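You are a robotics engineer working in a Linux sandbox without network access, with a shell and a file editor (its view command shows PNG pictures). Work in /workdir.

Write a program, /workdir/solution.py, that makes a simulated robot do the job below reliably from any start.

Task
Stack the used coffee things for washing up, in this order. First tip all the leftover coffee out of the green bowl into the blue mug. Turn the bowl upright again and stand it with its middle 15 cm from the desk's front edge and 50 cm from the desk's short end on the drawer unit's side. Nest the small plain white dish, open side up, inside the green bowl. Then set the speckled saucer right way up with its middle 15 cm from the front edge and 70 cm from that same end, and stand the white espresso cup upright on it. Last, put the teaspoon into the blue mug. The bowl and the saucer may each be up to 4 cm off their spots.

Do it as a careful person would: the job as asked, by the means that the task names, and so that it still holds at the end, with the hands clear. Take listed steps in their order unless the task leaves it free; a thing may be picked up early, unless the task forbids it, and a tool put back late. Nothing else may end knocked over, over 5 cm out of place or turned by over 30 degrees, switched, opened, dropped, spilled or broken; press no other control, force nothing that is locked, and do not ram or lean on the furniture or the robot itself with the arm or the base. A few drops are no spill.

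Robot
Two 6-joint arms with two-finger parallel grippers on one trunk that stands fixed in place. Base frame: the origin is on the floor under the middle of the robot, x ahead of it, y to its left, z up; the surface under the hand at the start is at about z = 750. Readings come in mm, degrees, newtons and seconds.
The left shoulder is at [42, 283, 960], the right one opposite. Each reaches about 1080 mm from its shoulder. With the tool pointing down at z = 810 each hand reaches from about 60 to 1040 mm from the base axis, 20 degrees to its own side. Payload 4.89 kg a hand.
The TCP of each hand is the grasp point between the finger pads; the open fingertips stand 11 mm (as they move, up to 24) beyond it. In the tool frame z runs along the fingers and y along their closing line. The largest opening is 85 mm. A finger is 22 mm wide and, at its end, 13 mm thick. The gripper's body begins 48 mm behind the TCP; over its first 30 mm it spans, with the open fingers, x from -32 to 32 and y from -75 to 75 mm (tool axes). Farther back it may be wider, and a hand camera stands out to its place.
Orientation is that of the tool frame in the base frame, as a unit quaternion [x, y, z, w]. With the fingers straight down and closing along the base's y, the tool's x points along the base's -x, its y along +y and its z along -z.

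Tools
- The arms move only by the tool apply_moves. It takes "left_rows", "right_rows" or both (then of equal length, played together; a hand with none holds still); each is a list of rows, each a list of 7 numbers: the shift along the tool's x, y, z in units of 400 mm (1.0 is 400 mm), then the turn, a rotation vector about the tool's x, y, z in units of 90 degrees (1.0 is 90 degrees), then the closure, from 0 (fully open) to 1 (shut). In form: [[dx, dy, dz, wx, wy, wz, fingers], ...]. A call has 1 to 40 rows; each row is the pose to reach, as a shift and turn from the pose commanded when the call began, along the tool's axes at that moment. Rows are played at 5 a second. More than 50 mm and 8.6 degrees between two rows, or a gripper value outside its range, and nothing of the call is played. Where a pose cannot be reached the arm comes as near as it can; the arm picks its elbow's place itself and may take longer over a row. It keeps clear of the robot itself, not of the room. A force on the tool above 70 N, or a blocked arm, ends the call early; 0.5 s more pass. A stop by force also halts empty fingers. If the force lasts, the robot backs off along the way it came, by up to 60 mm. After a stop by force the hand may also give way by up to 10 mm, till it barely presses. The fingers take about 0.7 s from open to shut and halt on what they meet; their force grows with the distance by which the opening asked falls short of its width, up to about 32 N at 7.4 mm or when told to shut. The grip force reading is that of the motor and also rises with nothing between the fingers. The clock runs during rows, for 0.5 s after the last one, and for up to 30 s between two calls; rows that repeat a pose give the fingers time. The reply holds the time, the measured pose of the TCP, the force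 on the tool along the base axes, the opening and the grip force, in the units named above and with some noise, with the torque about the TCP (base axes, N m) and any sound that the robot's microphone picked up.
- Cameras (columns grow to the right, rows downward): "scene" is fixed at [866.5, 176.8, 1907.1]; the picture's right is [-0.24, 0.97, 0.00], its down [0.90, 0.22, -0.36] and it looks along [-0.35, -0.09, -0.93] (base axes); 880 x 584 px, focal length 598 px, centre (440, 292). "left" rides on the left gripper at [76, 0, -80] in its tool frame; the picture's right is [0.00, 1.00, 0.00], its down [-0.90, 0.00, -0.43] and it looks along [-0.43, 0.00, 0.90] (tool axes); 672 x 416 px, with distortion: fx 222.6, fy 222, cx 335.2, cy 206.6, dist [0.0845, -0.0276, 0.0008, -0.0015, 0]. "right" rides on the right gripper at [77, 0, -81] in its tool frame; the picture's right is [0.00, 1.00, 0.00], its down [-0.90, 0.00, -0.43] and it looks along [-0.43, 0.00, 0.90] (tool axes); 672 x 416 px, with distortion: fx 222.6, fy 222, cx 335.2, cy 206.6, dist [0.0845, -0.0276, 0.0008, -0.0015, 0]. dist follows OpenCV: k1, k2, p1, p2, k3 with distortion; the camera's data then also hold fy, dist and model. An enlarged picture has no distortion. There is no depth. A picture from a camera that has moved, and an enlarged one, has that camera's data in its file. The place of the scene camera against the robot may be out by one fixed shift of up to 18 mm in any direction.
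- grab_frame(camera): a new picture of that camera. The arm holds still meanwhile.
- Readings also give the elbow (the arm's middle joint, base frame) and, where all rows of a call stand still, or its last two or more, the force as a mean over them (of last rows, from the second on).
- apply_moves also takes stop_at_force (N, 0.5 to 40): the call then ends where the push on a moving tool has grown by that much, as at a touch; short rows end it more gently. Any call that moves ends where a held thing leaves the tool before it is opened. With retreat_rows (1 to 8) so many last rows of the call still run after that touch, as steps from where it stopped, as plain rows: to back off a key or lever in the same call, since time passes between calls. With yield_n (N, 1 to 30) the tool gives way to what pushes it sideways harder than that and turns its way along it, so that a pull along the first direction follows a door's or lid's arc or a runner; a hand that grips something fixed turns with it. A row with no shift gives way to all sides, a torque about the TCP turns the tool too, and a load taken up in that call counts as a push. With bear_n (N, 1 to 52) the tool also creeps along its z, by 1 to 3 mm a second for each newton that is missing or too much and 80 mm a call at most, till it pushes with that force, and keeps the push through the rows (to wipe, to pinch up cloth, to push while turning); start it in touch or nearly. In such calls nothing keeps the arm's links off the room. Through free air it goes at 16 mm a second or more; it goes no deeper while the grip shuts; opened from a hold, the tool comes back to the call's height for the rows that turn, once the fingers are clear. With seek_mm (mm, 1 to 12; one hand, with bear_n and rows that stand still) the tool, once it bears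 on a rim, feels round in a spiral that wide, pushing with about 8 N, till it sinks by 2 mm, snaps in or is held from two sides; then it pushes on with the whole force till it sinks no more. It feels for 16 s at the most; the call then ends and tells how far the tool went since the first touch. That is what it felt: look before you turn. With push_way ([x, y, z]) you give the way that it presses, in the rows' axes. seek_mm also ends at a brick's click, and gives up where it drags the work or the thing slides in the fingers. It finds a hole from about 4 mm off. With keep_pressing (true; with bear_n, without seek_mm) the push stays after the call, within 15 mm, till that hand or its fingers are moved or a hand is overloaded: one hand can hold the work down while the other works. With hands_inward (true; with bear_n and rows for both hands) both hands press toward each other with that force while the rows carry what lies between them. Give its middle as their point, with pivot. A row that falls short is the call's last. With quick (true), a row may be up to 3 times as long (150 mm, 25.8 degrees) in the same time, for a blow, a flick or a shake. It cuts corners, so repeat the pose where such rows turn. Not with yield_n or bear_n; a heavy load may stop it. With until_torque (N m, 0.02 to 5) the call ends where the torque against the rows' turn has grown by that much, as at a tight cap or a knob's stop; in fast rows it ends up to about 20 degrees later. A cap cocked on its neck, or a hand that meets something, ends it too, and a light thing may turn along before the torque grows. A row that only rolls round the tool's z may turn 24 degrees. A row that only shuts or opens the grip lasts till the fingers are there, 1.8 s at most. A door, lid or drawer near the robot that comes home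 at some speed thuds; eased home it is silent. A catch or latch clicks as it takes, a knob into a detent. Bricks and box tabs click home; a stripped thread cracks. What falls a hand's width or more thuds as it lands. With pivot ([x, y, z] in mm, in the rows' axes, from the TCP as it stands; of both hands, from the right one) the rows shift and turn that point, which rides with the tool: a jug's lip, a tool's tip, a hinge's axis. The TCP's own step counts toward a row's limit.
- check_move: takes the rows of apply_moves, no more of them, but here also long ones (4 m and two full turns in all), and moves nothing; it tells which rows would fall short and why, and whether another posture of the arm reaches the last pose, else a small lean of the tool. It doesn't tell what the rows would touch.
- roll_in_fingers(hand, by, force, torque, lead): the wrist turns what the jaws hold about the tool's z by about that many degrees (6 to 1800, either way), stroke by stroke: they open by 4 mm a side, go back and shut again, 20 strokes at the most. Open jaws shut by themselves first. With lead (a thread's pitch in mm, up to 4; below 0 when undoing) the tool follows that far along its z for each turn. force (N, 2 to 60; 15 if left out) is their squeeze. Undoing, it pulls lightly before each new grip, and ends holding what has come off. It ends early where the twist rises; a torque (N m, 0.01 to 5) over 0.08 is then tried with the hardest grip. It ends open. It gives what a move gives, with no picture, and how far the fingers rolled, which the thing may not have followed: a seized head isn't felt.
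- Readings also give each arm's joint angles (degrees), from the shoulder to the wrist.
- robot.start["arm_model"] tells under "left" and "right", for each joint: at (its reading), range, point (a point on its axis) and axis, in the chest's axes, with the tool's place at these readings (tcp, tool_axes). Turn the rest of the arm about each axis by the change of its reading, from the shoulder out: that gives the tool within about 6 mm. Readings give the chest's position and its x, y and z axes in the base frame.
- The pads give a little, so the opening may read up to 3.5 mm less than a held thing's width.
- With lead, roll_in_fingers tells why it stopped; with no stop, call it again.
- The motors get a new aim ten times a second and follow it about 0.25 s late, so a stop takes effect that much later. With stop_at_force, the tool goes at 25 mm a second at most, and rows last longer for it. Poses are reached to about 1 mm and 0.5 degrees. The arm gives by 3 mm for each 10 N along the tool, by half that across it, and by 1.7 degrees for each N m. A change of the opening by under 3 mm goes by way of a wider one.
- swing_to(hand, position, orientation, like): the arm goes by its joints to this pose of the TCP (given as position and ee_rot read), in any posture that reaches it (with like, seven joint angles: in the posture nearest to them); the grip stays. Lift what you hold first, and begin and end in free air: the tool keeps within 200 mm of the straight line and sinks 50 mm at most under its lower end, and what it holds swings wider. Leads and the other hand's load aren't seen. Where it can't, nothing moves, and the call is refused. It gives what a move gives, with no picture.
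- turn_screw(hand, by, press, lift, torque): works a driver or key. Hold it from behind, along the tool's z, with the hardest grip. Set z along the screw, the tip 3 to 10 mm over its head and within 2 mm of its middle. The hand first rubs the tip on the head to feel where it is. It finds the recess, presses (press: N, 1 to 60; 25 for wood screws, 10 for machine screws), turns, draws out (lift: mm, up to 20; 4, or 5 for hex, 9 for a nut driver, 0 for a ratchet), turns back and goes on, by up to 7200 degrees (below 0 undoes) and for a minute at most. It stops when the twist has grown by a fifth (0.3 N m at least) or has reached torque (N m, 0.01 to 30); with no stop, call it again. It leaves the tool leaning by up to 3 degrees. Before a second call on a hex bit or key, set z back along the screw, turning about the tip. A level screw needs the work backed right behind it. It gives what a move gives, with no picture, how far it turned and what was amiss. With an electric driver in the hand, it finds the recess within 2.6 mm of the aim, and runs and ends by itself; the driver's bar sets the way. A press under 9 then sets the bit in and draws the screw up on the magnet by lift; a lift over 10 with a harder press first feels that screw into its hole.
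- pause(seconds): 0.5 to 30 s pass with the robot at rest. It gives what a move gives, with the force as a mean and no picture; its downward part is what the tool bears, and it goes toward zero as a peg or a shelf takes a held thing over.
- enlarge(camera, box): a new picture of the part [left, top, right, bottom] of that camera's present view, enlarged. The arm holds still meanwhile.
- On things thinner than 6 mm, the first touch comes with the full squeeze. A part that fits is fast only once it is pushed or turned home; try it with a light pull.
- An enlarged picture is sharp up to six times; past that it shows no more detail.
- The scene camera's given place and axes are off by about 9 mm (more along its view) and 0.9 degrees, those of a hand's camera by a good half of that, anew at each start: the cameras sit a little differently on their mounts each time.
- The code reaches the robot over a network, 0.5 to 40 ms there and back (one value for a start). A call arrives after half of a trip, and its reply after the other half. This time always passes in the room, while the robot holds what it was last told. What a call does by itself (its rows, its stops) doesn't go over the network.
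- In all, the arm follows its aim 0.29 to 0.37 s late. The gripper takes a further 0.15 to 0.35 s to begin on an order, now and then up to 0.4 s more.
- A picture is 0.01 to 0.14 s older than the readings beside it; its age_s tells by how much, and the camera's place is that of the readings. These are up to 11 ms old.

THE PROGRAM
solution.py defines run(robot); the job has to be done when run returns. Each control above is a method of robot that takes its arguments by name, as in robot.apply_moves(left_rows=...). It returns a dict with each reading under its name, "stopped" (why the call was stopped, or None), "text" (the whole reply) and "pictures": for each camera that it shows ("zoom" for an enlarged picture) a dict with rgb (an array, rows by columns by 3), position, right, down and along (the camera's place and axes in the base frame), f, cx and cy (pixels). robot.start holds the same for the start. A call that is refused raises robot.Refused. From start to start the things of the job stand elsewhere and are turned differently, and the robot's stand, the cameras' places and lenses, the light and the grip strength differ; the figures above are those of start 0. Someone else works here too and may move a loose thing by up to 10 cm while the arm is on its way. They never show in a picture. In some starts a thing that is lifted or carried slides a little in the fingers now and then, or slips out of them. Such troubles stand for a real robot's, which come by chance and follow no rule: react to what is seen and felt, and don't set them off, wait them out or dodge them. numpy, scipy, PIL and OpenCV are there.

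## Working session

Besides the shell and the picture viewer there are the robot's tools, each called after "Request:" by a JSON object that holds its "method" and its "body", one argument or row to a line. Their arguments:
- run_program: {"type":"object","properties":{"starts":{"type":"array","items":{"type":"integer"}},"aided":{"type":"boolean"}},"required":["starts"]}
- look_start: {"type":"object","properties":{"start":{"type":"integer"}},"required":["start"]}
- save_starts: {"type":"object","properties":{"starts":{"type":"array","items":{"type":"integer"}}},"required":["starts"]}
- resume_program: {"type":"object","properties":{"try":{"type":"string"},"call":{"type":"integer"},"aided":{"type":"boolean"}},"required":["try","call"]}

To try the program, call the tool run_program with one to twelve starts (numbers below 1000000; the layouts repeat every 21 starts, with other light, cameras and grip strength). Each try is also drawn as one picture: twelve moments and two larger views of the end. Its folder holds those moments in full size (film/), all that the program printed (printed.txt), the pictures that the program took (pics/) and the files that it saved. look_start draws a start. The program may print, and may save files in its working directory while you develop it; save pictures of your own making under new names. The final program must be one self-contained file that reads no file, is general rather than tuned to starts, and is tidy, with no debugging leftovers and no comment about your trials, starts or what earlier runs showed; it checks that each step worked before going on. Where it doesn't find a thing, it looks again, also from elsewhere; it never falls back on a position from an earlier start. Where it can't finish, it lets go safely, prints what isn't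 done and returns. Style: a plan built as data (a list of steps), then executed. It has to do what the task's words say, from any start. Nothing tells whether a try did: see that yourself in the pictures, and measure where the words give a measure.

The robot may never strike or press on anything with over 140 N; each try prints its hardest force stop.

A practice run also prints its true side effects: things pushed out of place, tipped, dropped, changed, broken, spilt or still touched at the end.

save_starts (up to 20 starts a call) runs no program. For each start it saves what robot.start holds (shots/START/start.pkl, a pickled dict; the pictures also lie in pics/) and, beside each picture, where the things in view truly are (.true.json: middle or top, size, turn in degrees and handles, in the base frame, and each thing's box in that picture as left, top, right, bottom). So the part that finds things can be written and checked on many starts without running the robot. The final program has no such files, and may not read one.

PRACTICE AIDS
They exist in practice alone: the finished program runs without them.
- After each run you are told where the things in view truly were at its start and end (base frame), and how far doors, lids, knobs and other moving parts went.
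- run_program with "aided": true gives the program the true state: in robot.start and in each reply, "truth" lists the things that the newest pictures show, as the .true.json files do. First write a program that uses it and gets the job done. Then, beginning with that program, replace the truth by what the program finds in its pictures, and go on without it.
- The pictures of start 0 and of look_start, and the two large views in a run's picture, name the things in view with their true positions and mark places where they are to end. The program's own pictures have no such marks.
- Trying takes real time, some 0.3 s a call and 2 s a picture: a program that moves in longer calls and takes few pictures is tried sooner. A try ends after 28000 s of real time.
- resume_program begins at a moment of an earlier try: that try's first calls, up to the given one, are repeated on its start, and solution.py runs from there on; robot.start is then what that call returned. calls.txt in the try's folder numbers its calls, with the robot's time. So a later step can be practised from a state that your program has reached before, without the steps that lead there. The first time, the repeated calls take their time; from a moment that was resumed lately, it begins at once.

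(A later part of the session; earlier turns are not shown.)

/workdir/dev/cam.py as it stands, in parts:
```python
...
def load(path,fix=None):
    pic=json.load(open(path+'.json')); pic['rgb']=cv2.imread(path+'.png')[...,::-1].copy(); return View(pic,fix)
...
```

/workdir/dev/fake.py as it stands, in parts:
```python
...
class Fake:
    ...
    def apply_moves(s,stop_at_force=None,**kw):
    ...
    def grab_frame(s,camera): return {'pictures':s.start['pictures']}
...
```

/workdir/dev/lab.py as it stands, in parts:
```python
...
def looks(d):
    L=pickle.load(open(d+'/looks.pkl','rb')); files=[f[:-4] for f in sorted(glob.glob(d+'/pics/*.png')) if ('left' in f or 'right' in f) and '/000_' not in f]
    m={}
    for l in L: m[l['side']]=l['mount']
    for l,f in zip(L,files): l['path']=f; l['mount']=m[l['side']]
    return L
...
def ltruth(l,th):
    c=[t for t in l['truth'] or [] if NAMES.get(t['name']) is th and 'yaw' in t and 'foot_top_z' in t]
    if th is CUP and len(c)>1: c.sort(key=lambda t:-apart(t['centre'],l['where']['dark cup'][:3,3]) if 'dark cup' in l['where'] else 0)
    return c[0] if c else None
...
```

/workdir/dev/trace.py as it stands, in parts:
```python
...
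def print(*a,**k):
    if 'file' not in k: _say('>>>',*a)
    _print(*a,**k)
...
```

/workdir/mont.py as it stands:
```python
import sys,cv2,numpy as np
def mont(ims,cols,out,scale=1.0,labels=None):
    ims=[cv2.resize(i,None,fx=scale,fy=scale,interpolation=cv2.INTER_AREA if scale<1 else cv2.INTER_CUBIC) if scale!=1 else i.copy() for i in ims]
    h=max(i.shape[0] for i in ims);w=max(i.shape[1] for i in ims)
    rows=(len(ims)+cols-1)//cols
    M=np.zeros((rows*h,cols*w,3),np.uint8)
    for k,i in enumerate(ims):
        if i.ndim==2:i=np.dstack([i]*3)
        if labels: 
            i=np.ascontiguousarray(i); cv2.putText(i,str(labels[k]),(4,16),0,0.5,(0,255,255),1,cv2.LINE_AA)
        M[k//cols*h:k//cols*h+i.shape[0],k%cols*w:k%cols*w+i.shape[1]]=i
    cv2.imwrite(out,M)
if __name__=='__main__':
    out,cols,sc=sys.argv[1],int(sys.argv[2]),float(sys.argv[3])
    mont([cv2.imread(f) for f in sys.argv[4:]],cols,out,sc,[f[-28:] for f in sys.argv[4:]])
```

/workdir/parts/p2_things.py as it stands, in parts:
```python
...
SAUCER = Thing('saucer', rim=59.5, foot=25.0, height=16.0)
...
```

```bash
cd /workdir; cat parts/p9_plan.py; cat dev/trace.py; cat dev/lab.py; cat dev/e8.py; ls dev runs
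```

```text
# ---------------------------------------------------------------- the steps

@dataclass
class Pour:
    """Tip all that is in the bowl into the mug; the bowl stays in the hand, upright again."""
    thing: Thing
    into: Thing
    emptied: bool = False

    # The bowl's tilt, and how far its lip is then past the mug's middle.  Coffee that runs
    # slowly creeps back along the outside, so the lip begins well over the middle.
    READY = [(0, -45), (20, -35), (40, -20)]
    FLOW = [(50, 14), (60, 15), (72, 10), (85, 5), (108, 0)]

    def __str__(self):
        return f'tip the coffee out of the {self.thing.name} into the {self.into.name}'

    def tilted(self, stages, gap):
        """Poses of the bowl, lip toward -x, in the mug's frame; its lowest point clears the rim by the gap."""
        tilts, reaches = np.transpose(stages)
        poses = []
        for tilt in np.linspace(tilts[0], tilts[-1], int(np.ptp(tilts) / 5) + 1):
            pose = (at(-X * np.interp(tilt, tilts, reaches)) @ turn(Y, -tilt)
                    @ at(X * self.thing.rim - UP * self.thing.height))
            poses.append(raised(pose, self.into.height + gap - placed(pose, self.thing.outline())[:, 2].min()))
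        return np.array(poses)

    def do(self, cell):
        ready, flow = self.tilted(self.READY, 18), self.tilted(self.FLOW, 5)
        ways = spun(at(cell.place_of(self.into)[:3, 3]), ALL_ROUND, [*ready[::4], *flow[::3], flow[-1]])
        hand = cell.fetch(self.thing, ways, [self.into])
        aimed = cell.where[self.into][:3, 3]
        spin = turn(UP, ALL_ROUND[cell.bring(hand, ways, [self.into])])
        hand.follow(at(aimed) @ spin @ ready @ inverse(hand.held), STEADY)
        cell.check_hold(hand, hand.look())
        seen = cell.glance(hand, self.into)
        if not seen or apart(aimed, cell.where[self.into][:3, 3]) > 25:
            hand.follow(at(aimed) @ spin @ ready[::-1] @ inverse(hand.held), STEADY)
            if not seen:
                cell.watch(hand, self.into)
            raise Trouble(f'the {self.into.name} is not where it was')
        base, to_tool = at(cell.where[self.into][:3, 3]) @ spin, inverse(hand.held)
        hand.follow(base @ flow[0] @ to_tool, GENTLE)
        hand.follow(base @ flow @ to_tool, (9, 1.7))
        cell.call('pause', seconds=2.5)
        hand.follow(base @ flow[::-1] @ to_tool, STEADY)
        hand.follow(base @ ready[::-1] @ to_tool, STEADY)
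        view = hand.look()
        cell.check_hold(hand, view)
        self.emptied = is_empty(self.thing, view, hand.pose @ hand.held)

    def done(self, cell):
        return self.emptied


@dataclass
class Stand:
    """Stand a thing upright on a spot of the desk."""
    thing: Thing
    depth: float
    along: float

    def __str__(self):
        return (f'stand the {self.thing.name} {self.depth / 10:g} cm from the front edge '
                f'and {self.along / 10:g} cm from the end')

    def do(self, cell):
        over = at(UP * (28 + GRIPS[self.thing][0].droop))
        ways = spun(at(cell.spot(self.depth, self.along)), ALL_ROUND, [over, np.eye(4)])
        hand = cell.fetch(self.thing, ways)
        target = ways[cell.bring(hand, ways, ()), -1]
        cell.check_hold(hand, hand.look())
        cell.set_down(hand, target)

    def done(self, cell):
        return cell.stands_at(self.thing, cell.spot(self.depth, self.along), 25)


@dataclass
class Stack:
    """Stand a thing upright on the middle of another one's bottom."""
    thing: Thing
    onto: Thing

    def __str__(self):
        return f'stand the {self.thing.name} in the {self.onto.name}'

    def seat(self, cell):
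        return cell.place_of(self.onto)[:3, 3] + UP * FLOOR

    def ways(self, cell):
        return spun(at(self.seat(cell)), ALL_ROUND, [at(UP * (self.onto.height + 16)), np.eye(4)])

    def do(self, cell):
        hand = cell.fetch(self.thing, self.ways(cell), [self.onto])
        cell.watch(hand, self.onto)
        ways = self.ways(cell)
        target = ways[cell.bring(hand, ways, [self.onto]), -1]
        cell.check_hold(hand, hand.look())
        cell.set_down(hand, target)

    def done(self, cell):
        return cell.stands_at(self.thing, self.seat(cell), 12)


@dataclass
class Insert:
    """Put the spoon into the mug, bowl first."""
    thing: Spoon
    into: Thing

    def __str__(self):
        return f'put the {self.thing.name} into the {self.into.name}'

    def ways(self, cell):
        slant = turn(Y, 68) @ at(-X * self.thing.length / 2)
        over, inside = at([10, 0, self.into.height + 20]) @ slant, at([15, 0, 38]) @ slant
        return spun(at(cell.place_of(self.into)[:3, 3]), ALL_ROUND, [over, inside])

    def do(self, cell):
        hand = cell.fetch(self.thing, self.ways(cell))
        cell.watch(hand, self.into)
        ways = self.ways(cell)
        cell.lower(hand, ways[cell.bring(hand, ways, ()), -1] @ inverse(hand.held), 24)
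        hand.load = None
        del cell.where[self.thing]
        hand.set_fingers(hand.grip.opening)
        hand.follow([hand.pose @ at(-25 * UP), raised(hand.pose @ at(-50 * UP), 50)], GENTLE)

    def done(self, cell):
        mug = cell.place_of(self.into)[:3, 3]
        return any(spoon_in(self.into, view, mug) > 0.45 for view in cell.views_of(mug + UP * 60))


PLAN = [
    Pour(BOWL, into=MUG),
    Stand(BOWL, depth=150, along=500),
    Stack(DISH, onto=BOWL),
    Stand(SAUCER, depth=150, along=700),
    Stack(CUP, onto=SAUCER),
    Insert(SPOON, into=MUG),
]


def attempt(cell, what, action, tries):
    """Repeat the action, which is given the count of its failures, till it reports success."""
    for failures in range(tries):
        try:
            if action(failures):
                return True
            print(f'{what}: the check shows that it is not done')
        except Trouble as trouble:
            print(f'{what}: {trouble}')
            with contextlib.suppress(Trouble):
                cell.recover()
    return False


def carry_out(cell, step, failures):
    """True once the step is seen to be done; a try that was cut short may have got that far."""
    if failures and not cell.holder(step.thing) and step.done(cell):
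        return True
    step.do(cell)
    return step.done(cell)


def run(robot):
    cell = Cell(robot)
    left_over = list(PLAN)
    if attempt(cell, 'look over the desk', lambda failures: cell.survey(failures) or True, 3):
        while left_over and attempt(cell, left_over[0], partial(carry_out, cell, left_over[0]), 3):
            print(f'done: {left_over.pop(0)}')
    attempt(cell, 'let go', lambda _: cell.let_go() or True, 3)
    for step in left_over:
        print(f'NOT DONE: {step}')


# ================================================================ development trace
import pickle as _pickle, time as _time
_LOG=open('trace.txt','w'); _CELL=[None]; _TRUE={}; _LOOKS=[]
_NAMES={'slop bowl':BOWL,'mug':MUG,'sugar dish':DISH,'saucer':SAUCER,'espresso cup':CUP,'teaspoon':SPOON}
def _say(*a):
    print('%6.1f'%_CELL[0].readings['t'],*a,file=_LOG,flush=True)
_print=print
def print(*a,**k):
    if 'file' not in k: _say('>>>',*a)
    _print(*a,**k)
def _r(v,n=1): return np.round(np.asarray(v,float),n).tolist()
def _note_truth(reply):
    for t in reply.get('truth') or []:
        th=_NAMES.get(t['name'])
        if th and 'centre' in t and 'yaw' in t:
            if th is CUP and _CELL[0].corner is not None and apart(t['centre'],_CELL[0].spot(568,700))<20: continue
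            _TRUE[th]=t
def _true(th):
    t=_TRUE.get(th)
    if not t: return None
    return np.array(t['centre'])-heading(t['yaw'])*getattr(th,'handle',0)/2
_call=Cell.call
def _traced_call(self,control,**kw):
    _CELL[0]=self
    r=_call(self,control,**kw); _note_truth(r)
    if control=='grab_frame' and kw['camera']!='scene':
        h=self.left if kw['camera']=='left' else self.right
        _LOOKS.append(dict(side=h.side,t=self.readings['t'],tool=h.pose,width=h.reading('width'),mount=h.mount,load=h.load and h.load.name,held=h.held,eye=r['pictures'][h.side]['position'],where={k.name:v for k,v in self.where.items()},truth=r.get('truth'),corner=self.corner))
        _pickle.dump(_LOOKS,open('looks.pkl','wb'))
    elif control!='grab_frame':
        for h in self.hands:
            if h.side+'_rows' in kw or (control=='pause' and h.load):
                _say('   ',h.side[0],control[:5],len(kw.get(h.side+'_rows',[])),_r(h.reading('position'),0),'w',h.reading('width'),'ff',h.reading('finger_force'),'F',h.reading('wrist_force'),(r['stopped'] or '')[:110], *[l for l in r['text'].split('\n') if 'sound' in l.lower() or 'heard' in l.lower()])
    return r
Cell.call=_traced_call
def _wrap(owner,name,after):
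    get=(lambda:globals()[name]) if owner is None else (lambda:getattr(owner,name)); f=get()
    def g(*a,**k):
        t=_time.process_time(); r=f(*a,**k); after(r,_time.process_time()-t,*a,**k); return r
    globals().__setitem__(name,g) if owner is None else setattr(owner,name,g)
def _after_find(r,dt,th,*a):
    tr=_true(th)
    _say('find',th.name,'look',len(_LOOKS)-1,'%.1fs'%dt,None if r is None else (_r(r[:3,3]),round(bearing(r[:3,0]))),'' if tr is None or r is None else 'err %s yaw %d tilt %s'%(_r(r[:2,3]-tr[:2]),wrapped(bearing(r[:3,0])-_TRUE[th]['yaw']),_TRUE[th].get('tilt')))
_wrap(None,'find',_after_find)
_wrap(None,'spoon_in',lambda r,dt,*a:_say('spoon_in',round(float(r),2),'look',len(_LOOKS)-1))
_wrap(None,'is_empty',lambda r,dt,*a:_say('is_empty',r))
_wrap(None,'find_corner',lambda r,dt,*a:_say('corner',_r(r)))
_wrap(None,'calibrate',lambda r,dt,*a:_say('mount',_r(r,2)))
_wrap(Cell,'choose_grip',lambda r,dt,c,th,*a:_say('grip',th.name,r[0].side,'#',[g is r[1] for g in GRIPS[th]].index(True),'spin',r[2],'%.1fs'%dt))
def _after_hold(r,dt,c,h,view=None):
    if view and h.load and not h.grip.on_desk:
        p=h.pose@h.held; nom=h.grip.pose@h.held; tr=_true(h.load); mid=placed(p,UP*h.load.height/2)
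        _say('hold',h.load.name,'look',len(_LOOKS)-1,'off',_r(nom[:3,3]),'tilt',round(tilt_of(nom),1),'' if tr is None else 'err %s tilt %.1f true %s'%(_r(mid-tr),tilt_of(p),_TRUE[h.load].get('tilt')))
_wrap(Cell,'check_hold',_after_hold)
import sys,json,glob,os,re,time,pickle
sys.path[:0]=['/workdir']
import numpy as np,cv2
from mont import mont
src=''.join(open(f).read() for f in sorted(glob.glob('/workdir/parts/p[1-6]*.py')))
exec(compile(src,'parts','exec'))
def picture(path):
    pic=json.load(open(path+'.json')); pic['rgb']=cv2.imread(path+'.png')[...,::-1].copy(); return pic
CAM=frame([76.5,0,-80.5],unit([-.9027,0,-.4303]),unit([-.4303,0,.9027]))
def view(path,mount=np.zeros(6),opening=85):
    p=picture(path)
    if 'scene' in path: return View(p)
    a=unit(p['along']); tool=frame(p['position'],unit(np.cross(a,p['right'])),a)@inverse(CAM)
    v=View(p,mount,[placed(tool,h) for h in gripper_hulls(opening)]); v.tool=tool; v.path=path
    return v
def mounts(d):
    f=d+'/mounts.pkl'
    if not os.path.exists(f):
        pickle.dump({s:calibrate([view(f[:-4]) for f in sorted(glob.glob(f'{d}/pics/*_{s}.png'))[:4]]) for s in('left','right')},open(f,'wb'))
    return pickle.load(open(f,'rb'))
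def survey(d):
    m=mounts(d); return [view(f[:-4],m[s]) for s in('left','right') for f in sorted(glob.glob(f'{d}/pics/*_{s}.png'))[:4]]
def grey(a,lo=0,hi=1): return np.dstack([np.uint8(np.clip((a-lo)/(hi-lo),0,1)*255)]*3)
NAMES={'slop bowl':BOWL,'mug':MUG,'sugar dish':DISH,'saucer':SAUCER,'espresso cup':CUP,'teaspoon':SPOON}
def true_pose(t):
    th=NAMES[t['name']]; p=at([*t['centre'][:2],t['foot_top_z'][0]])@turn(UP,t['yaw'])
    return p@at(-X*getattr(th,'handle',0)/2)
def truth(n):
    d={}
    for c in ['scene','left','right']:
        for t in json.load(open(f'/workdir/shots/{n%21}/pics/000_{c}.true.json'))['things']: d.setdefault(t['name'],t)
    x,y,_=d['side desk top']['top']
    return {NAMES[k]:true_pose(t) for k,t in d.items() if k in NAMES},np.array([x-200,y+550])
def draw(v,pts,im=None,col=(0,255,255)):
    im=v.rgb[...,::-1].copy() if im is None else im
    for u in v.pixels(np.asarray(pts)).reshape(-1,2): cv2.circle(im,(int(u[0]*16),int(u[1]*16)),14,col,-1,cv2.LINE_AA,4)
    return im
BYNAME={t.name:t for t in (BOWL,MUG,DISH,SAUCER,CUP,DARK_CUP,SPOON)}
def looks(d):
    L=pickle.load(open(d+'/looks.pkl','rb')); files=[f[:-4] for f in sorted(glob.glob(d+'/pics/*.png')) if ('left' in f or 'right' in f) and '/000_' not in f]
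    m={}
    for l in L: m[l['side']]=l['mount']
    for l,f in zip(L,files): l['path']=f; l['mount']=m[l['side']]
    return L
def lview(l,hide_load=False):
    h=[placed(l['tool'],h) for h in gripper_hulls(l['width'])]
    if hide_load and l['load']: h.append(placed(l['tool']@l['held'],BYNAME[l['load']].outline()))
    return View(picture(l['path']),l['mount'],h)
def ltruth(l,th):
    c=[t for t in l['truth'] or [] if NAMES.get(t['name']) is th and 'yaw' in t and 'foot_top_z' in t]
    if th is CUP and len(c)>1: c.sort(key=lambda t:-apart(t['centre'],l['where']['dark cup'][:3,3]) if 'dark cup' in l['where'] else 0)
    return c[0] if c else None
def shown(l,things=()):
    v=lview(l); im=v.rgb[...,::-1].copy(); im[v.free==0,0]=np.minimum(im[v.free==0,0],200)+40
    if l['load']: draw(v,placed(l['tool']@l['held'],BYNAME[l['load']].outline()[:16]),im,(255,255,0))
    for th in things:
        if th.name in l['where']: draw(v,placed(l['where'][th.name],th.outline()[:16]),im)
    return im
def sheet(d,idx,things=(),cols=3,scale=0.75,out='v/a.png'):
    L=looks(d); mont([shown(L[i],things) for i in idx],cols,out,scale,[str(i) for i in idx])
import numpy as np
from scipy.spatial.transform import Rotation as R
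def run(robot):
    st=dict(robot.start); st.update(robot.pause(seconds=0.5))
    y=R.from_quat(st['left_ee_rot']).apply([0,1,0]); y[2]=0
    def mv(p,op,n=1,**k):
        Q=R.from_quat(st['left_ee_rot']); v=Q.inv().apply(np.array(p)-st['left_position'])/400
        r=robot.apply_moves(left_rows=[[*(v*(i+1)/n),0,0,0,1-op/85] for i in range(n)],**k); st.update(r)
        if k: print(op,round((np.array(r['left_position'])-[502,150,0])@y,1),r['left_position'][2],'w',r['left_width'],r['left_wrist_force'],(r['stopped'] or '')[:20])
    mv([502,150,850],5,3)
    for op,d in ((5,20),(5,26),(5,31),(5,35),(5,39),(5,43),(42,46),(42,54),(42,59),(42,63)):
        p=np.array([502,150,0])+y*(60+d); mv([*st['left_position'][:2],850],op,2); mv(p+[0,0,850],op,3); mv(p+[0,0,812],op,3); mv(p+[0,0,777],op,12,stop_at_force=2.5)
dev:
all14.sh
base.py
cam.py
e1.py
e2.py
e3.py
e4.py
e5.py
e6.py
e7.py
e8.py
ed.py
fake.py
fix0.npy
geo.py
kin.py
lab.py
s1.py
t1.py
t10.py
t11.py
t12.py
t13.py
t14.py
t15.py
t16.py
t17.py
t18.py
t19.py
t2.py
t3.py
t4.py
t5.py
t6.py
t7.py
t8.py
t9.py
trace.py

runs:
003_start0
004_start0
005_start0
006_start0
007_start0
008_start0
009_start0
011_start10
011_start4
011_start8
012_start4
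013_start4
014_start4
015_start4
016_start4
017_start4
018_start4
019_start17
019_start28
019_start35
019_start43
```

```bash
cd /workdir; grep -n "" runs/019_start28/trace.txt | sed -n '75,150p' | cut -c1-210; sed -n '60,75p' runs/019_start28/calls.txt | cut -c1-200
```

```text
75: 145.4     l apply 18 [717.0, 77.0, 862.0] w 40.4 ff 0.1 F [0.7, -0.5, 1.3] 
76: 145.4 find saucer look 19 0.0s ([745.2, -24.4, 750.0], 0) err [0.2, 0.6] yaw 90 tilt 0
77: 147.2     l apply 5 [726.0, 46.0, 799.0] w 40.4 ff 0.1 F [0.0, 0.2, -0.5] 
78: 148.9     l apply 7 [726.0, 46.0, 787.0] w 40.4 ff 0.1 F [-0.1, -0.4, 2.1] stopped in row 6 (left hand): the force on the tool changed by as much as was asked; the commanded pose now li
79: 151.1     l apply 8 [731.0, 28.0, 790.0] w 40.4 ff 0.2 F [0.0, 0.7, 1.2] 
80: 152.6     l apply 1 [731.0, 28.0, 790.0] w 2.7 ff 25.2 F [0.0, -1.1, 1.3] 
81: 155.0     l apply 9 [732.0, 28.0, 844.0] w 0.3 ff 23.1 F [0.7, 0.2, -0.1] 
82: 156.5     l apply 1 [732.0, 28.0, 844.0] w 39.9 ff 0.0 F [-0.7, -0.6, 0.3] 
83: 156.5 >>> stand the saucer 15 cm from the front edge and 70 cm from the end: the saucer is not in the fingers
84: 160.1     l apply 7 [731.0, 27.0, 880.0] w 39.9 ff 0.1 F [1.0, -0.5, -1.0] 
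85: 162.7     l apply 9 [467.0, 4.0, 940.0] w 39.9 ff 0.2 F [0.4, 0.9, 0.6] 
86: 162.7 find saucer look 21 0.1s None 
87: 165.0     l apply 7 [515.0, 42.0, 924.0] w 39.9 ff 0.0 F [0.0, 0.7, -0.1] 
88: 165.0 find saucer look 22 0.1s None 
89: 165.0 grip saucer left # 1 spin 0.0 0.2s
90: 168.0     l apply 10 [721.0, 71.0, 864.0] w 39.9 ff 0.2 F [-0.7, -0.3, -0.1] 
91: 168.0 find saucer look 23 0.0s ([745.1, -19.9, 750.0], 105) err [0.1, 0.1] yaw -165 tilt 0
92: 168.0 grip saucer left # 1 spin 0.0 0.2s
93: 169.2     l apply 1 [717.0, 83.0, 862.0] w 39.9 ff 0.1 F [0.8, 0.6, 0.6] 
94: 169.2 find saucer look 24 0.1s ([745.4, -19.3, 750.0], 105) err [0.4, 0.7] yaw -165 tilt 0
95: 171.0     l apply 5 [726.0, 52.0, 798.0] w 39.9 ff 0.1 F [-0.4, 0.8, 0.0] 
96: 172.8     l apply 7 [726.0, 52.0, 787.0] w 39.9 ff 0.0 F [0.4, -0.4, -0.2] stopped in row 6 (left hand): the force on the tool changed by as much as was asked; the commanded pose now li
97: 175.0     l apply 8 [732.0, 33.0, 789.0] w 39.9 ff 0.1 F [0.0, 0.0, -0.1] 
98: 176.5     l apply 1 [732.0, 33.0, 789.0] w 0.2 ff 24.9 F [-0.5, -0.3, 0.3] 
99: 177.9     l apply 1 [732.0, 33.0, 789.0] w 40.0 ff 0.1 F [-0.3, 0.3, -0.1] 
100: 177.9 >>> stand the saucer 15 cm from the front edge and 70 cm from the end: the saucer is not in the fingers
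101: 182.7     l apply 13 [731.0, 33.0, 880.0] w 40.0 ff 0.0 F [-0.4, -0.1, -0.1] 
102: 185.9     l apply 12 [427.0, 23.0, 940.0] w 40.0 ff 0.0 F [-0.3, -0.2, 0.3] 
103: 185.9 find saucer look 25 0.1s None 
104: 188.8     l apply 10 [448.0, -75.0, 924.0] w 40.0 ff 0.1 F [0.7, 0.5, 0.7] 
105: 188.8 find saucer look 26 0.1s None 
106: 188.8 grip saucer left # 1 spin 0.0 0.2s
107: 193.8     l apply 19 [718.0, 77.0, 862.0] w 40.0 ff 0.1 F [-0.7, 0.1, -0.7] 
108: 193.8 find saucer look 27 0.1s ([761.3, -112.6, 750.0], 105) err [0.3, 1.4] yaw -165 tilt 0
109: 193.8 grip saucer left # 1 spin 0.0 0.1s
110: 195.8     l apply 5 [734.0, -9.0, 863.0] w 40.0 ff 0.1 F [-0.3, 0.2, -0.6] 
111: 195.8 find saucer look 28 0.0s ([761.2, -112.8, 750.0], 105) err [0.2, 1.2] yaw -165 tilt 0
112: 197.8     l apply 6 [743.0, -43.0, 799.0] w 40.0 ff 0.0 F [-0.6, -0.6, 0.6] 
113: 199.6     l apply 7 [742.0, -43.0, 787.0] w 39.4 ff 0.1 F [0.0, -0.7, 0.8] stopped in row 6 (left hand): the force on the tool changed by as much as was asked; the commanded pose now li
114: 201.9     l apply 8 [747.0, -60.0, 790.0] w 39.9 ff 0.2 F [0.1, 0.0, -0.2] 
115: 203.3     l apply 1 [747.0, -61.0, 791.0] w 1.9 ff 24.9 F [-0.8, -1.3, 1.4] 
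116: 206.2     l apply 9 [747.0, -61.0, 844.0] w 0.0 ff 24.9 F [0.1, -0.2, -0.8] stopped in row 9 (left hand): the held thing left the tool; the commanded pose is now the measured one
117: 206.2 >>> stand the saucer 15 cm from the front edge and 70 cm from the end: stopped in row 9 (left hand): the held thing left the tool; the commanded pose is now the measured one
118: 207.7     l pause 0 [747.0, -61.0, 844.0] w 0.0 ff 25.2 F [-0.9, 0.5, -0.6] 
119: 209.3     l apply 1 [747.0, -61.0, 844.0] w 39.8 ff 0.1 F [-0.4, 0.0, 0.2] 
120: 211.3     l apply 7 [747.0, -61.0, 881.0] w 39.8 ff 0.1 F [0.4, 0.3, 0.0] 
121: 215.6     l apply 17 [389.0, 349.0, 1100.0] w 39.8 ff 0.1 F [0.0, 0.1, 0.7] 
122: 215.6 >>> NOT DONE: stand the saucer 15 cm from the front edge and 70 cm from the end
123: 215.6 >>> NOT DONE: stand the espresso cup in the saucer
124: 215.6 >>> NOT DONE: put the teaspoon into the blue mug
60 137.3 s apply_moves
61 139.1 s apply_moves
62 140.7 s apply_moves
63 140.7 s grab_frame
64 145.4 s apply_moves
65 145.4 s grab_frame
66 147.2 s apply_moves
67 148.9 s apply_moves
68 151.1 s apply_moves
69 152.6 s apply_moves
70 155.0 s apply_moves
71 155.0 s grab_frame
72 156.5 s apply_moves
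73 158.1 s pause
74 160.1 s apply_moves
75 162.7 s apply_moves
```

```bash
cd /workdir; grep -h -A14 "grip saucer" runs/018_start4/trace.txt runs/019_start35/trace.txt | cut -c1-200; cat dev/t19.py; python - <<'E'
import json
t=json.load(open('/workdir/shots/0/pics/000_scene.true.json'))
for x in t['things']:
    if x['name'] in('saucer','sugar dish','slop bowl','mug','teaspoon','espresso cup'): print(x)
E
```

```text
 148.7 grip saucer left # 1 spin 105.0 0.1s
 151.9     l apply 11 [766.0, 30.0, 862.0] w 39.6 ff 0.0 F [-0.1, -1.0, 0.3] 
 151.9 find saucer look 22 0.1s ([794.6, -77.0, 750.0], 0) err [-0.4, -2.0] yaw 90 tilt 0
 154.0     l apply 6 [776.0, -8.0, 798.0] w 39.6 ff 0.3 F [-0.5, 0.5, -0.5] 
 155.8     l apply 7 [775.0, -7.0, 787.0] w 39.6 ff 0.0 F [0.3, 0.0, 0.8] stopped in row 7 (left hand): the force on the tool changed by as much as was asked; the commanded pose now li
 158.0     l apply 8 [781.0, -24.0, 790.0] w 40.0 ff 0.8 F [-0.2, 0.1, -0.7] 
 159.5     l apply 1 [781.0, -24.0, 790.0] w 2.6 ff 17.9 F [0.5, -0.4, 1.1] 
 161.9     l apply 9 [781.0, -25.0, 844.0] w 1.5 ff 18.2 F [0.7, 0.3, -1.2] 
 166.3     l apply 17 [444.0, -18.0, 846.0] w 1.5 ff 17.4 F [-0.5, -0.7, -0.9] 
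 167.2     l apply 1 [444.0, -18.0, 846.0] w 1.5 ff 17.7 F [0.2, 0.2, -1.6] 
 170.4     l apply 10 [443.0, -18.0, 795.0] w 1.5 ff 18.1 F [0.1, -1.0, 0.6] stopped in row 10 (left hand): the force on the tool changed by as much as was asked; the commanded pose now l
 171.6     l apply 1 [444.0, -18.0, 794.0] w 14.0 ff 0.4 F [0.3, -0.8, -0.5] 
 172.5     l apply 1 [444.0, -18.0, 790.0] w 14.0 ff 0.3 F [0.1, -0.4, 0.7] 
 173.7     l apply 1 [444.0, -18.0, 790.0] w 40.1 ff 0.0 F [0.5, -0.8, 0.1] 
 175.4     l apply 5 [428.0, -8.0, 800.0] w 40.1 ff 0.0 F [0.1, -0.3, -0.5] 
--
 141.4 grip saucer left # 1 spin 105.0 0.2s
 144.9     l apply 12 [768.0, 78.0, 864.0] w 40.2 ff 0.0 F [-0.1, -0.6, 0.4] 
 144.9 find saucer look 19 0.0s ([794.5, -24.2, 750.0], 0) err [-0.5, 0.8] yaw 90 tilt 0
 146.9     l apply 6 [776.0, 47.0, 799.0] w 40.2 ff 0.2 F [-0.6, -1.0, 0.1] 
 148.7     l apply 7 [775.0, 46.0, 787.0] w 40.2 ff 0.1 F [-0.4, 0.5, 0.3] stopped in row 6 (left hand): the force on the tool changed by as much as was asked; the commanded pose now li
 151.0     l apply 8 [781.0, 28.0, 790.0] w 40.4 ff 0.1 F [0.6, 0.7, 0.1] 
 152.6     l apply 1 [781.0, 28.0, 790.0] w 2.5 ff 30.3 F [0.7, -0.5, 2.7] 
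 155.1     l apply 9 [780.0, 27.0, 844.0] w 1.9 ff 29.9 F [0.4, 0.0, -0.8] 
 159.5     l apply 17 [436.0, 21.0, 849.0] w 1.9 ff 30.1 F [-0.7, -1.3, -1.1] 
 160.4     l apply 1 [436.0, 20.0, 848.0] w 1.9 ff 29.9 F [-0.3, 0.5, -0.8] 
 163.6     l apply 10 [437.0, 20.0, 796.0] w 1.9 ff 29.9 F [0.4, -0.4, 0.1] stopped in row 9 (left hand): the force on the tool changed by as much as was asked; the commanded pose now li
 164.9     l apply 1 [437.0, 20.0, 796.0] w 13.8 ff 0.3 F [0.4, 0.5, -0.1] 
 166.4     l apply 4 [436.0, 20.0, 791.0] w 13.8 ff 0.3 F [-0.1, -0.1, 0.5] 
 167.6     l apply 1 [436.0, 20.0, 791.0] w 39.9 ff 0.1 F [0.1, -0.2, 0.3] 
 169.3     l apply 5 [418.0, 24.0, 802.0] w 39.9 ff 0.0 F [0.8, 0.4, 0.1] 
exec(open('/workdir/dev/lab.py').read())
for d in sys.argv[1:]:
  for i,l in enumerate(looks(d)):
    if l['load']=='saucer' and l['truth']:
        t=ltruth(l,SAUCER)
        if t:
            c=placed(inverse(l['tool']),t['centre']); print(d[-10:],i,'saucer in tool',c.round(1),'tilt',t['tilt'],'w',l['width'],t['foot_top_z'],l['tool'][2,3].round())
    if l['load']=='green bowl' and tilt_of(l['tool']@l['held'])<10:
        v=lview(l); pose=l['tool']@l['held']; bowl=BOWL
        eye = placed(inverse(pose), v.eye); bottom = level_grid([0, 0], bowl.foot, 2, FLOOR + 2)
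        at_rim = bottom + (eye - bottom) * (bowl.height - FLOOR) / (eye[2] - FLOOR)
        rgb, seen = v.sample(np.float32(v.rgb), placed(pose, bottom))
        seen = ((seen > 0) & (np.linalg.norm(bottom[..., :2], axis=-1) < bowl.foot - 12)& (np.linalg.norm(at_rim[..., :2], axis=-1) < bowl.rim - 7))
        far = heading(bearing(-eye) + np.arange(-60, 61, 5.0)[None]) * (bowl.rim - 6) + UP * (bowl.height - 14)
        print(d[-10:],i,np.median(rgb[seen],0),np.percentile(rgb[seen],15,axis=0),np.median(v.sample(np.float32(v.rgb),placed(pose,far))[0][0],0).round())
{'name': 'slop bowl', 'centre': [588.0, 11.0, 779.0], 'size': [122.0, 119.0, 58.0], 'yaw': 116.0, 'tilt': 0, 'foot_top_z': [750.0, 808.0], 'box': [366, 312, 431, 376]}
{'name': 'mug', 'centre': [451.0, -274.0, 797.0], 'size': [116.0, 78.0, 95.0], 'yaw': -145.0, 'tilt': 0, 'foot_top_z': [750.0, 845.0], 'handles': [[408.0, -305.0, 805.0]], 'box': [254, 222, 305, 283]}
{'name': 'sugar dish', 'centre': [835.0, 210.0, 765.0], 'size': [96.0, 94.0, 31.0], 'yaw': -90.0, 'tilt': 0, 'foot_top_z': [750.0, 781.0], 'box': [448, 474, 503, 532]}
{'name': 'saucer', 'centre': [745.0, -75.0, 758.0], 'size': [120.0, 118.0, 16.0], 'yaw': -90.0, 'tilt': 0, 'foot_top_z': [750.0, 766.0], 'box': [304, 386, 367, 451]}
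{'name': 'espresso cup', 'centre': [876.0, -156.0, 778.0], 'size': [84.0, 60.0, 56.0], 'yaw': 146.0, 'tilt': 0, 'foot_top_z': [750.0, 806.0], 'handles': [[844.0, -134.0, 787.0]], 'box': [243, 460, 289, 501]}
{'name': 'teaspoon', 'centre': [845.0, 69.0, 757.0], 'size': [140.0, 29.0, 14.0], 'yaw': 37.0, 'tilt': 0, 'foot_top_z': [750.0, 764.0], 'handles': [[830.0, 57.0, 757.0]], 'box': [381, 455, 416, 529]}
```

```bash
cd /workdir; ls runs/019_start28 runs/019_start28/film; cat runs/019_start28/printed.txt | tail -20; python - <<'E'
exec(open('/workdir/dev/lab.py').read())
for i,l in enumerate(looks('runs/019_start28')):
    t=ltruth(l,SAUCER)
    if t: print(i,l['t'],t['centre'],t['tilt'],t['yaw'],l['load'],l['width'])
E
```

```text
runs/019_start28:
calls.txt
film
film.png
looks.pkl
pics
printed.txt
solution.py
trace.txt

runs/019_start28/film:
00_0s.png
01_18s.png
02_48s.png
03_66s.png
04_79s.png
05_95s.png
06_110s.png
07_127s.png
08_145s.png
09_175s.png
10_196s.png
11_216s.png
done: tip the coffee out of the green bowl into the blue mug
done: stand the green bowl 15 cm from the front edge and 50 cm from the end
done: stand the white dish in the green bowl
stand the saucer 15 cm from the front edge and 70 cm from the end: the saucer is not in the fingers
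stand the saucer 15 cm from the front edge and 70 cm from the end: the saucer is not in the fingers
stand the saucer 15 cm from the front edge and 70 cm from the end: stopped in row 9 (left hand): the held thing left the tool; the commanded pose is now the measured one
NOT DONE: stand the saucer 15 cm from the front edge and 70 cm from the end
NOT DONE: stand the espresso cup in the saucer
NOT DONE: put the teaspoon into the blue mug
0 1.9 [745.0, -25.0, 758.0] 0 -90.0 None 85.0
1 4.9 [745.0, -25.0, 758.0] 0 -90.0 None 85.5
2 8.2 [745.0, -25.0, 758.0] 0 -90.0 None 85.5
3 12.0 [745.0, -25.0, 758.0] 0 -90.0 None 85.5
4 19.6 [745.0, -25.0, 758.0] 0 -90.0 None 85.0
5 22.9 [745.0, -25.0, 758.0] 0 -90.0 None 85.0
6 26.6 [745.0, -25.0, 758.0] 0 -90.0 None 85.0
7 52.6 [745.0, -25.0, 758.0] 0 -90.0 None 34.3
8 60.1 [745.0, -25.0, 758.0] 0 -90.0 green bowl 5.1
9 68.7 [745.0, -25.0, 758.0] 0 -90.0 green bowl 3.7
10 68.7 [745.0, -25.0, 758.0] 0 -90.0 green bowl 3.7
11 88.7 [745.0, -25.0, 758.0] 0 -90.0 green bowl 2.7
12 94.7 [745.0, -25.0, 758.0] 0 -90.0 green bowl 2.7
13 104.3 [745.0, -25.0, 758.0] 0 -90.0 None 33.6
14 114.8 [745.0, -25.0, 758.0] 0 -90.0 None 46.4
15 121.9 [745.0, -25.0, 758.0] 0 -90.0 white dish 65.6
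16 127.4 [745.0, -25.0, 758.0] 0 -90.0 white dish 65.6
17 130.0 [745.0, -25.0, 758.0] 0 -90.0 white dish 65.6
18 140.7 [745.0, -25.0, 758.0] 0 -90.0 None 46.3
19 145.4 [745.0, -25.0, 758.0] 0 -90.0 None 40.4
20 155.0 [747.0, -26.0, 784.0] 42 -93.0 saucer 0.3
21 162.7 [745.0, -20.0, 758.0] 0 -89.0 None 39.9
22 165.0 [745.0, -20.0, 758.0] 0 -89.0 None 39.9
23 168.0 [745.0, -20.0, 758.0] 0 -89.0 None 39.9
24 169.2 [745.0, -20.0, 758.0] 0 -89.0 None 39.9
25 185.9 [761.0, -114.0, 758.0] 0 -89.0 None 40.0
26 188.8 [761.0, -114.0, 758.0] 0 -89.0 None 40.0
27 193.8 [761.0, -114.0, 758.0] 0 -89.0 None 40.0
28 195.8 [761.0, -114.0, 758.0] 0 -89.0 None 40.0
29 207.7 [763.0, -116.0, 758.0] 0 -88.0 saucer 0.0
```

```bash
cd /workdir; sed -n '76,100p' runs/019_start28/calls.txt | cut -c1-200; cat > dev/e9.py <<'E'
import numpy as np
def run(robot):
    def s(tag):
        r=robot.grab_frame(camera='left')
        print(tag,[(t['centre'],t['tilt'],t['yaw']) for t in r['truth'] if t['name']=='saucer'])
    s('before')
    r=robot.apply_moves(left_rows=[[0,0,0,0,0,0,1.0]]); print(r['text'])
    s('closed')
    r=robot.apply_moves(left_rows=[[0,0,0,0,0,0,1-40/85]]); print(r['left_width'])
    s('opened')
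    print(robot.check_move(left_rows=[[0,0,-0.1,0,0,0,0.5],[0,0,-2,0,0,0,0.5]]))
    print(robot.check_move(left_rows=[[0,0,-0.1,0,0,0,0.5]]))
E
cp dev/e9.py solution.py
```

```text
76 162.7 s grab_frame
77 165.0 s apply_moves
78 165.0 s grab_frame
79 168.0 s apply_moves
80 168.1 s grab_frame
81 169.2 s apply_moves
82 169.2 s grab_frame
83 171.0 s apply_moves
84 172.8 s apply_moves
85 175.0 s apply_moves
86 176.5 s apply_moves
87 177.9 s apply_moves
88 179.4 s pause
89 182.7 s apply_moves
90 185.9 s apply_moves
91 185.9 s grab_frame
92 188.8 s apply_moves
93 188.9 s grab_frame
94 193.8 s apply_moves
95 193.8 s grab_frame
96 195.8 s apply_moves
97 195.9 s grab_frame
98 197.8 s apply_moves
99 199.6 s apply_moves
100 201.9 s apply_moves
```

Request:
{"method": "resume_program", "body": {
  "try": "runs/019_start28",
  "call": 85,
  "aided": true
}}

```text
start 28: the program ran to its end; ended at 178 s after 7 calls; force stops 0; side effects: none; picture: runs/020_start28/film.png
truly, at the start (base frame, mm): slop bowl middle [620.0, 105.0, 779.0], turned -90.0 degrees; mug middle [441.0, -174.0, 797.0], turned -7.0 degrees; side desk top top [500.0, 150.0, 750.0], turned -90.0 degrees; sugar dish middle [835.0, 260.0, 765.0], turned -90.0 degrees; saucer middle [745.0, -25.0, 758.0], turned -90.0 degrees; espresso cup middle [887.0, -105.0, 778.0], turned 26.0 degrees; teaspoon middle [849.0, 102.0, 757.0], turned 153.0 degrees; cleaning cloth middle [678.0, 293.0, 751.0]
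truly, at the end (base frame, mm): slop bowl middle [449.0, 205.0, 779.0], turned -83.0 degrees; mug middle [441.0, -174.0, 797.0], turned -7.0 degrees; side desk top top [500.0, 150.0, 750.0], turned -90.0 degrees; sugar dish middle [713.0, 221.0, 767.0], turned -88.0 degrees; saucer middle [759.0, -121.0, 758.0], turned -88.0 degrees; espresso cup middle [887.0, -105.0, 778.0], turned 26.0 degrees; teaspoon middle [849.0, 102.0, 757.0], turned 153.0 degrees; pick middle [635.0, -42.0, 751.0], turned 9.0 degrees; espresso cup middle [865.0, 0.0, 778.0], turned -160.0 degrees; pick middle [601.0, -65.0, 751.0], turned 112.0 degrees; pick middle [696.0, -154.0, 750.0], turned 147.0 degrees; pick middle [709.0, -196.0, 750.0], turned -36.0 degrees; chromatic tuner middle [615.0, -170.0, 758.0], turned -96.0 degrees; dark roast coffee capsule middle [978.0, 28.0, 767.0], turned -90.0 degrees; dark roast coffee capsule middle [978.0, -17.0, 767.0], turned -90.0 degrees; cleaning cloth middle [678.0, 293.0, 751.0]
truly, parts that move: tuner power button slides from 0 (shut) to 2 (open) mm: -0 at the start, -0 to -0 on the way, -0 at the end; a tuning key turns from 0 (shut) to 540 (open) degrees: -0 at the start, -0 to -0 on the way, -0 at the end; e tuning key turns from 0 (shut) to 540 (open) degrees: -0 at the start, -0 to -0 on the way, -0 at the end; d tuning key turns from 0 (shut) to 540 (open) degrees: 0 at the start, 0 to 0 on the way, 0 at the end; g tuning key turns from 0 (shut) to 540 (open) degrees: 0 at the start, 0 to 0 on the way, 0 at the end; bass c piano key slides from 0 (shut) to 6 (open) mm: -0 at the start, -0 to -0 on the way, -0 at the end; desk lamp switch slides from 0 (shut) to 2 (open) mm: -0 at the start, -0 to -0 on the way, -0 at the end
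s': {}}
{'stopped': None, 'text': 'every row is in reach', 'every row is in reach': '', 'truth': [{'name': 'slop bowl', 'centre': [449.0, 205.0, 779.0], 'size': [122.0, 119.0, 58.0], 'yaw': -83.0, 'tilt': 0, 'foot_top_z': [750.0, 808.0]}, {'name': 'mug', 'centre': [441.0, -174.0, 797.0], 'size': [116.0, 78.0, 95.0], 'yaw': -7.0, 'tilt': 0, 'foot_top_z': [750.0, 845.0], 'handles': [[494.0, -181.0, 805.0]]}, {'name': 'side desk top', 'top': [500.0, 150.0, 750.0], 'size': [960.0, 340.0], 'yaw': -90.0}, {'name': 'sugar dish', 'centre': [713.0, 221.0, 767.0], 'size': [96.0, 94.0, 31.0], 'yaw': -88.0, 'tilt': 1, 'foot_top_z': [751.0, 782.0]}, {'name': 'saucer', 'centre': [759.0, -121.0, 758.0], 'size': [120.0, 118.0, 16.0], 'yaw': -88.0, 'tilt': 0, 'foot_top_z': [750.0, 766.0]}, {'name': 'espresso cup', 'centre': [887.0, -105.0, 778.0], 'size': [84.0, 60.0, 56.0], 'yaw': 26.0, 'tilt': 0, 'foot_top_z': [750.0, 806.0], 'handles': [[921.0, -88.0, 787.0]]}, {'name': 'teaspoon', 'centre': [849.0, 102.0, 757.0], 'size': [140.0, 29.0, 14.0], 'yaw': 153.0, 'tilt': 0, 'foot_top_z': [750.0, 764.0], 'handles': [[866.0, 93.0, 757.0]]}, {'name': 'pick', 'centre': [635.0, -42.0, 751.0], 'size': [26.0, 31.0, 1.0], 'yaw': 9.0, 'tilt': 0, 'foot_top_z': [750.0, 751.0]}, {'name': 'espresso cup', 'centre': [865.0, 0.0, 778.0], 'size': [84.0, 60.0, 56.0], 'yaw': -160.0, 'tilt': 0, 'foot_top_z': [750.0, 806.0], 'handles': [[829.0, -13.0, 787.0]]}, {'name': 'pick', 'centre': [601.0, -65.0, 751.0], 'size': [26.0, 31.0, 2.0], 'yaw': 112.0, 'tilt': 0, 'foot_top_z': [750.0, 751.0]}, {'name': 'pick', 'centre': [696.0, -154.0, 750.0], 'size': [26.0, 31.0, 1.0], 'yaw': 147.0, 'tilt': 0, 'foot_top_z': [750.0, 751.0]}, {'name': 'pick', 'centre': [709.0, -196.0, 750.0], 'size': [26.0, 31.0, 1.0], 'yaw': -36.0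, 'tilt': 0, 'foot_top_z': [750.0, 751.0]}, {'name': 'chromatic tuner', 'centre': [615.0, -170.0, 758.0], 'size': [100.0, 64.0, 17.0], 'yaw': -96.0, 'tilt': 0, 'foot_top_z': [750.0, 767.0]}, {'name': 'dark roast coffee capsule', 'centre': [978.0, 28.0, 767.0], 'size': [35.0, 33.0, 26.0], 'yaw': -90.0, 'tilt': 0, 'foot_top_z': [754.0, 780.0]}, {'name': 'dark roast coffee capsule', 'centre': [978.0, -17.0, 767.0], 'size': [35.0, 33.0, 26.0], 'yaw': -90.0, 'tilt': 0, 'foot_top_z': [754.0, 780.0]}, {'name': 'cleaning cloth', 'centre': [678.0, 293.0, 751.0], 'corners': [[786.0, 209.0, 751.0], [761.0, 405.0, 752.0], [563.0, 380.0, 751.0], [589.0, 184.0, 751.0]], 'top_z': 752.0}], 'pictures': {}}
```

```bash
cd /workdir; cut -c1-420 runs/020_start28/printed.txt
```

```text
before [([759.0, -121.0, 758.0], 0, -88.0)]
t: 176.1
left_position: [731.6, 35.1, 788.9]
left_ee_rot: [-0.117, 0.898, -0.42, 0.057]
left_wrist_force: [-1.1, 1.0, 0.6]
left_mean force: [0.16, -0.05, 0.08]
left_ft_torque: [0.02, 0.01, -0.03]
left_width: 0.0
left_finger_force: 25.1
left_joint angles: [6.5, 50.9, 0.0, 94.8, 169.5, 44.5, 31.6]
left_elbow: [386.2, 374.8, 1230.7]
right_position: [329.0, -559.8, 1119.8]
right_ee_rot: [0.001, 1.0, 0.001, -0.002]
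right_wrist_force: [-0.3, -0.6, -0.2]
right_mean force: [0.12, -0.06, 0.07]
right_ft_torque: [-0.02, -0.01, -0.01]
right_width: 33.7
right_finger_force: 0.0
right_joint angles: [-53.7, -30.8, 0.0, 115.4, 84.4, 90.1, -53.6]
right_elbow: [-63.9, -241.2, 1322.5]
left joints allow a turn about the tool's z of: [200.0, -140.0]
chest position: [-0.1, 0.0, 960.1]
chest axes: [[1.0, 0.0, 0.0], [0.0, 1.0, 0.0], [0.0, 0.0, 1.0]]
closed [([759.0, -121.0, 758.0], 0, -88.0)]
40.0
opened [([759.0, -121.0, 758.0], 0, -88.0)]
{'stopped': None, 'text': 'every row is in reach', 'every row is in reach': '', 'truth': [{'name': 'slop bowl', 'centre': [449.0, 205.0, 779.0], 'size': [122.0, 119.0, 58.0], 'yaw': -83.0, 'tilt': 0, 'foot_top_z': [750.0, 808.0]}, {'name': 'mug', 'centre': [441.0, -174.0, 797.0], 'size': [116.0, 78.0, 95.0], 'yaw': -7.0, 'tilt': 0, 'foot_top_z': [750.0, 845.0], 'handles': [[494.0, -181.0, 805.0]]}, {'name': 'side des
{'stopped': None, 'text': 'every row is in reach', 'every row is in reach': '', 'truth': [{'name': 'slop bowl', 'centre': [449.0, 205.0, 779.0], 'size': [122.0, 119.0, 58.0], 'yaw': -83.0, 'tilt': 0, 'foot_top_z': [750.0, 808.0]}, {'name': 'mug', 'centre': [441.0, -174.0, 797.0], 'size': [116.0, 78.0, 95.0], 'yaw': -7.0, 'tilt': 0, 'foot_top_z': [750.0, 845.0], 'handles': [[494.0, -181.0, 805.0]]}, {'name': 'side des
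```

View /workdir/runs/020_start28/film.png

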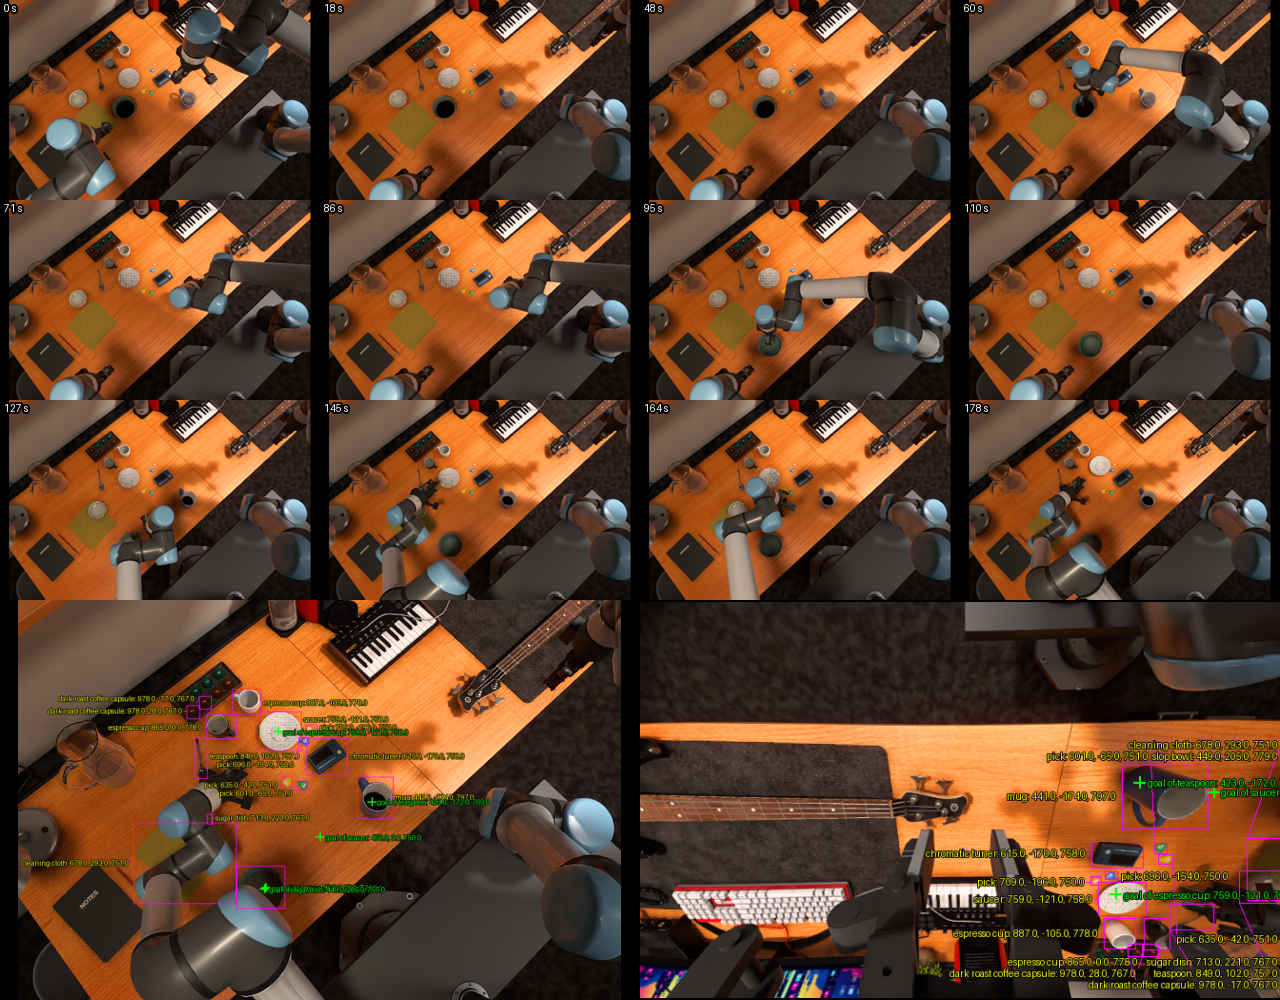

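```bash
cd /workdir; cat runs/020_start28/calls.txt | head -8; ls runs/020_start28/film; sed -n '52,75p' runs/019_start28/trace.txt | cut -c1-190
```

```text
1 1.9 s apply_moves
2 2.0 s grab_frame
3 3.0 s apply_moves
4 4.9 s apply_moves
5 4.9 s grab_frame
6 8.2 s apply_moves
7 8.3 s grab_frame
8 12.0 s apply_moves
00_0s.png
01_18s.png
02_48s.png
03_60s.png
04_71s.png
05_86s.png
06_95s.png
07_110s.png
08_127s.png
09_145s.png
10_164s.png
11_178s.png
 104.3 >>> done: stand the green bowl 15 cm from the front edge and 50 cm from the end
 104.3 grip white dish left # 2 spin 240.0 0.3s
 110.2     r apply 23 [328.0, -559.0, 1118.0] w 33.6 ff 0.0 F [-0.1, -0.9, 0.6] 
 114.8     l apply 19 [826.0, 248.0, 900.0] w 46.4 ff 0.0 F [-0.8, 0.6, 0.0] 
 114.8 find white dish look 14 0.0s ([836.1, 260.6, 750.0], 0) err [1.1, 0.6] yaw 90 tilt 0
 116.7     l apply 6 [835.0, 256.0, 822.0] w 46.4 ff 0.0 F [0.3, 0.0, 0.3] 
 119.1     l apply 7 [835.0, 259.0, 785.0] w 46.4 ff 0.1 F [-0.6, -0.2, 0.0] 
 120.3     l apply 1 [835.0, 260.0, 784.0] w 65.6 ff 0.1 F [-0.1, 0.2, -2.0] 
 121.9     l apply 5 [834.0, 259.0, 809.0] w 65.6 ff 0.1 F [0.9, 0.0, -0.7] 
 121.9 hold white dish look 15 off [0.5, 2.2, 2.3] tilt 0.5 err [2.4, 0.0, 0.5] tilt 0.5 true 2
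 127.4     l apply 22 [419.0, 100.0, 932.0] w 65.6 ff 0.1 F [0.0, -1.2, -1.4] 
 127.4 find green bowl look 16 0.0s ([450.1, 206.0, 750.0], -45) err [1.1, 1.0] yaw 37 tilt 0
 130.0     l apply 8 [448.0, 203.0, 862.0] w 65.6 ff 0.1 F [0.0, -0.4, -0.9] 
 130.0 hold white dish look 17 off [0.5, 2.6, 3.3] tilt 1.4 err [2.3, 0.2, 2.0] tilt 0.9 true 2
 131.9     l apply 6 [448.0, 205.0, 827.0] w 65.6 ff 0.1 F [0.5, 0.0, -0.9] 
 134.0     l apply 6 [448.0, 204.0, 795.0] w 65.6 ff 0.0 F [-0.4, -0.3, -0.6] 
 135.5     l apply 1 [448.0, 204.0, 796.0] w 46.3 ff 0.1 F [0.2, -0.1, -0.3] 
 137.3     l apply 6 [448.0, 205.0, 831.0] w 46.3 ff 0.1 F [0.0, -0.3, -0.1] 
 139.1     l apply 6 [450.0, 195.0, 910.0] w 46.3 ff 0.1 F [0.0, -0.1, -0.3] 
 140.7     l apply 4 [451.0, 186.0, 945.0] w 46.3 ff 0.0 F [0.2, 0.3, 0.0] 
 140.7 find white dish look 18 0.0s ([449.7, 206.9, 755.0], -90) err [1.7, 0.9] yaw -31 tilt 0
 140.7 >>> done: stand the white dish in the green bowl
 140.7 grip saucer left # 1 spin 105.0 0.2s
 145.4     l apply 18 [717.0, 77.0, 862.0] w 40.4 ff 0.1 F [0.7, -0.5, 1.3] 
```

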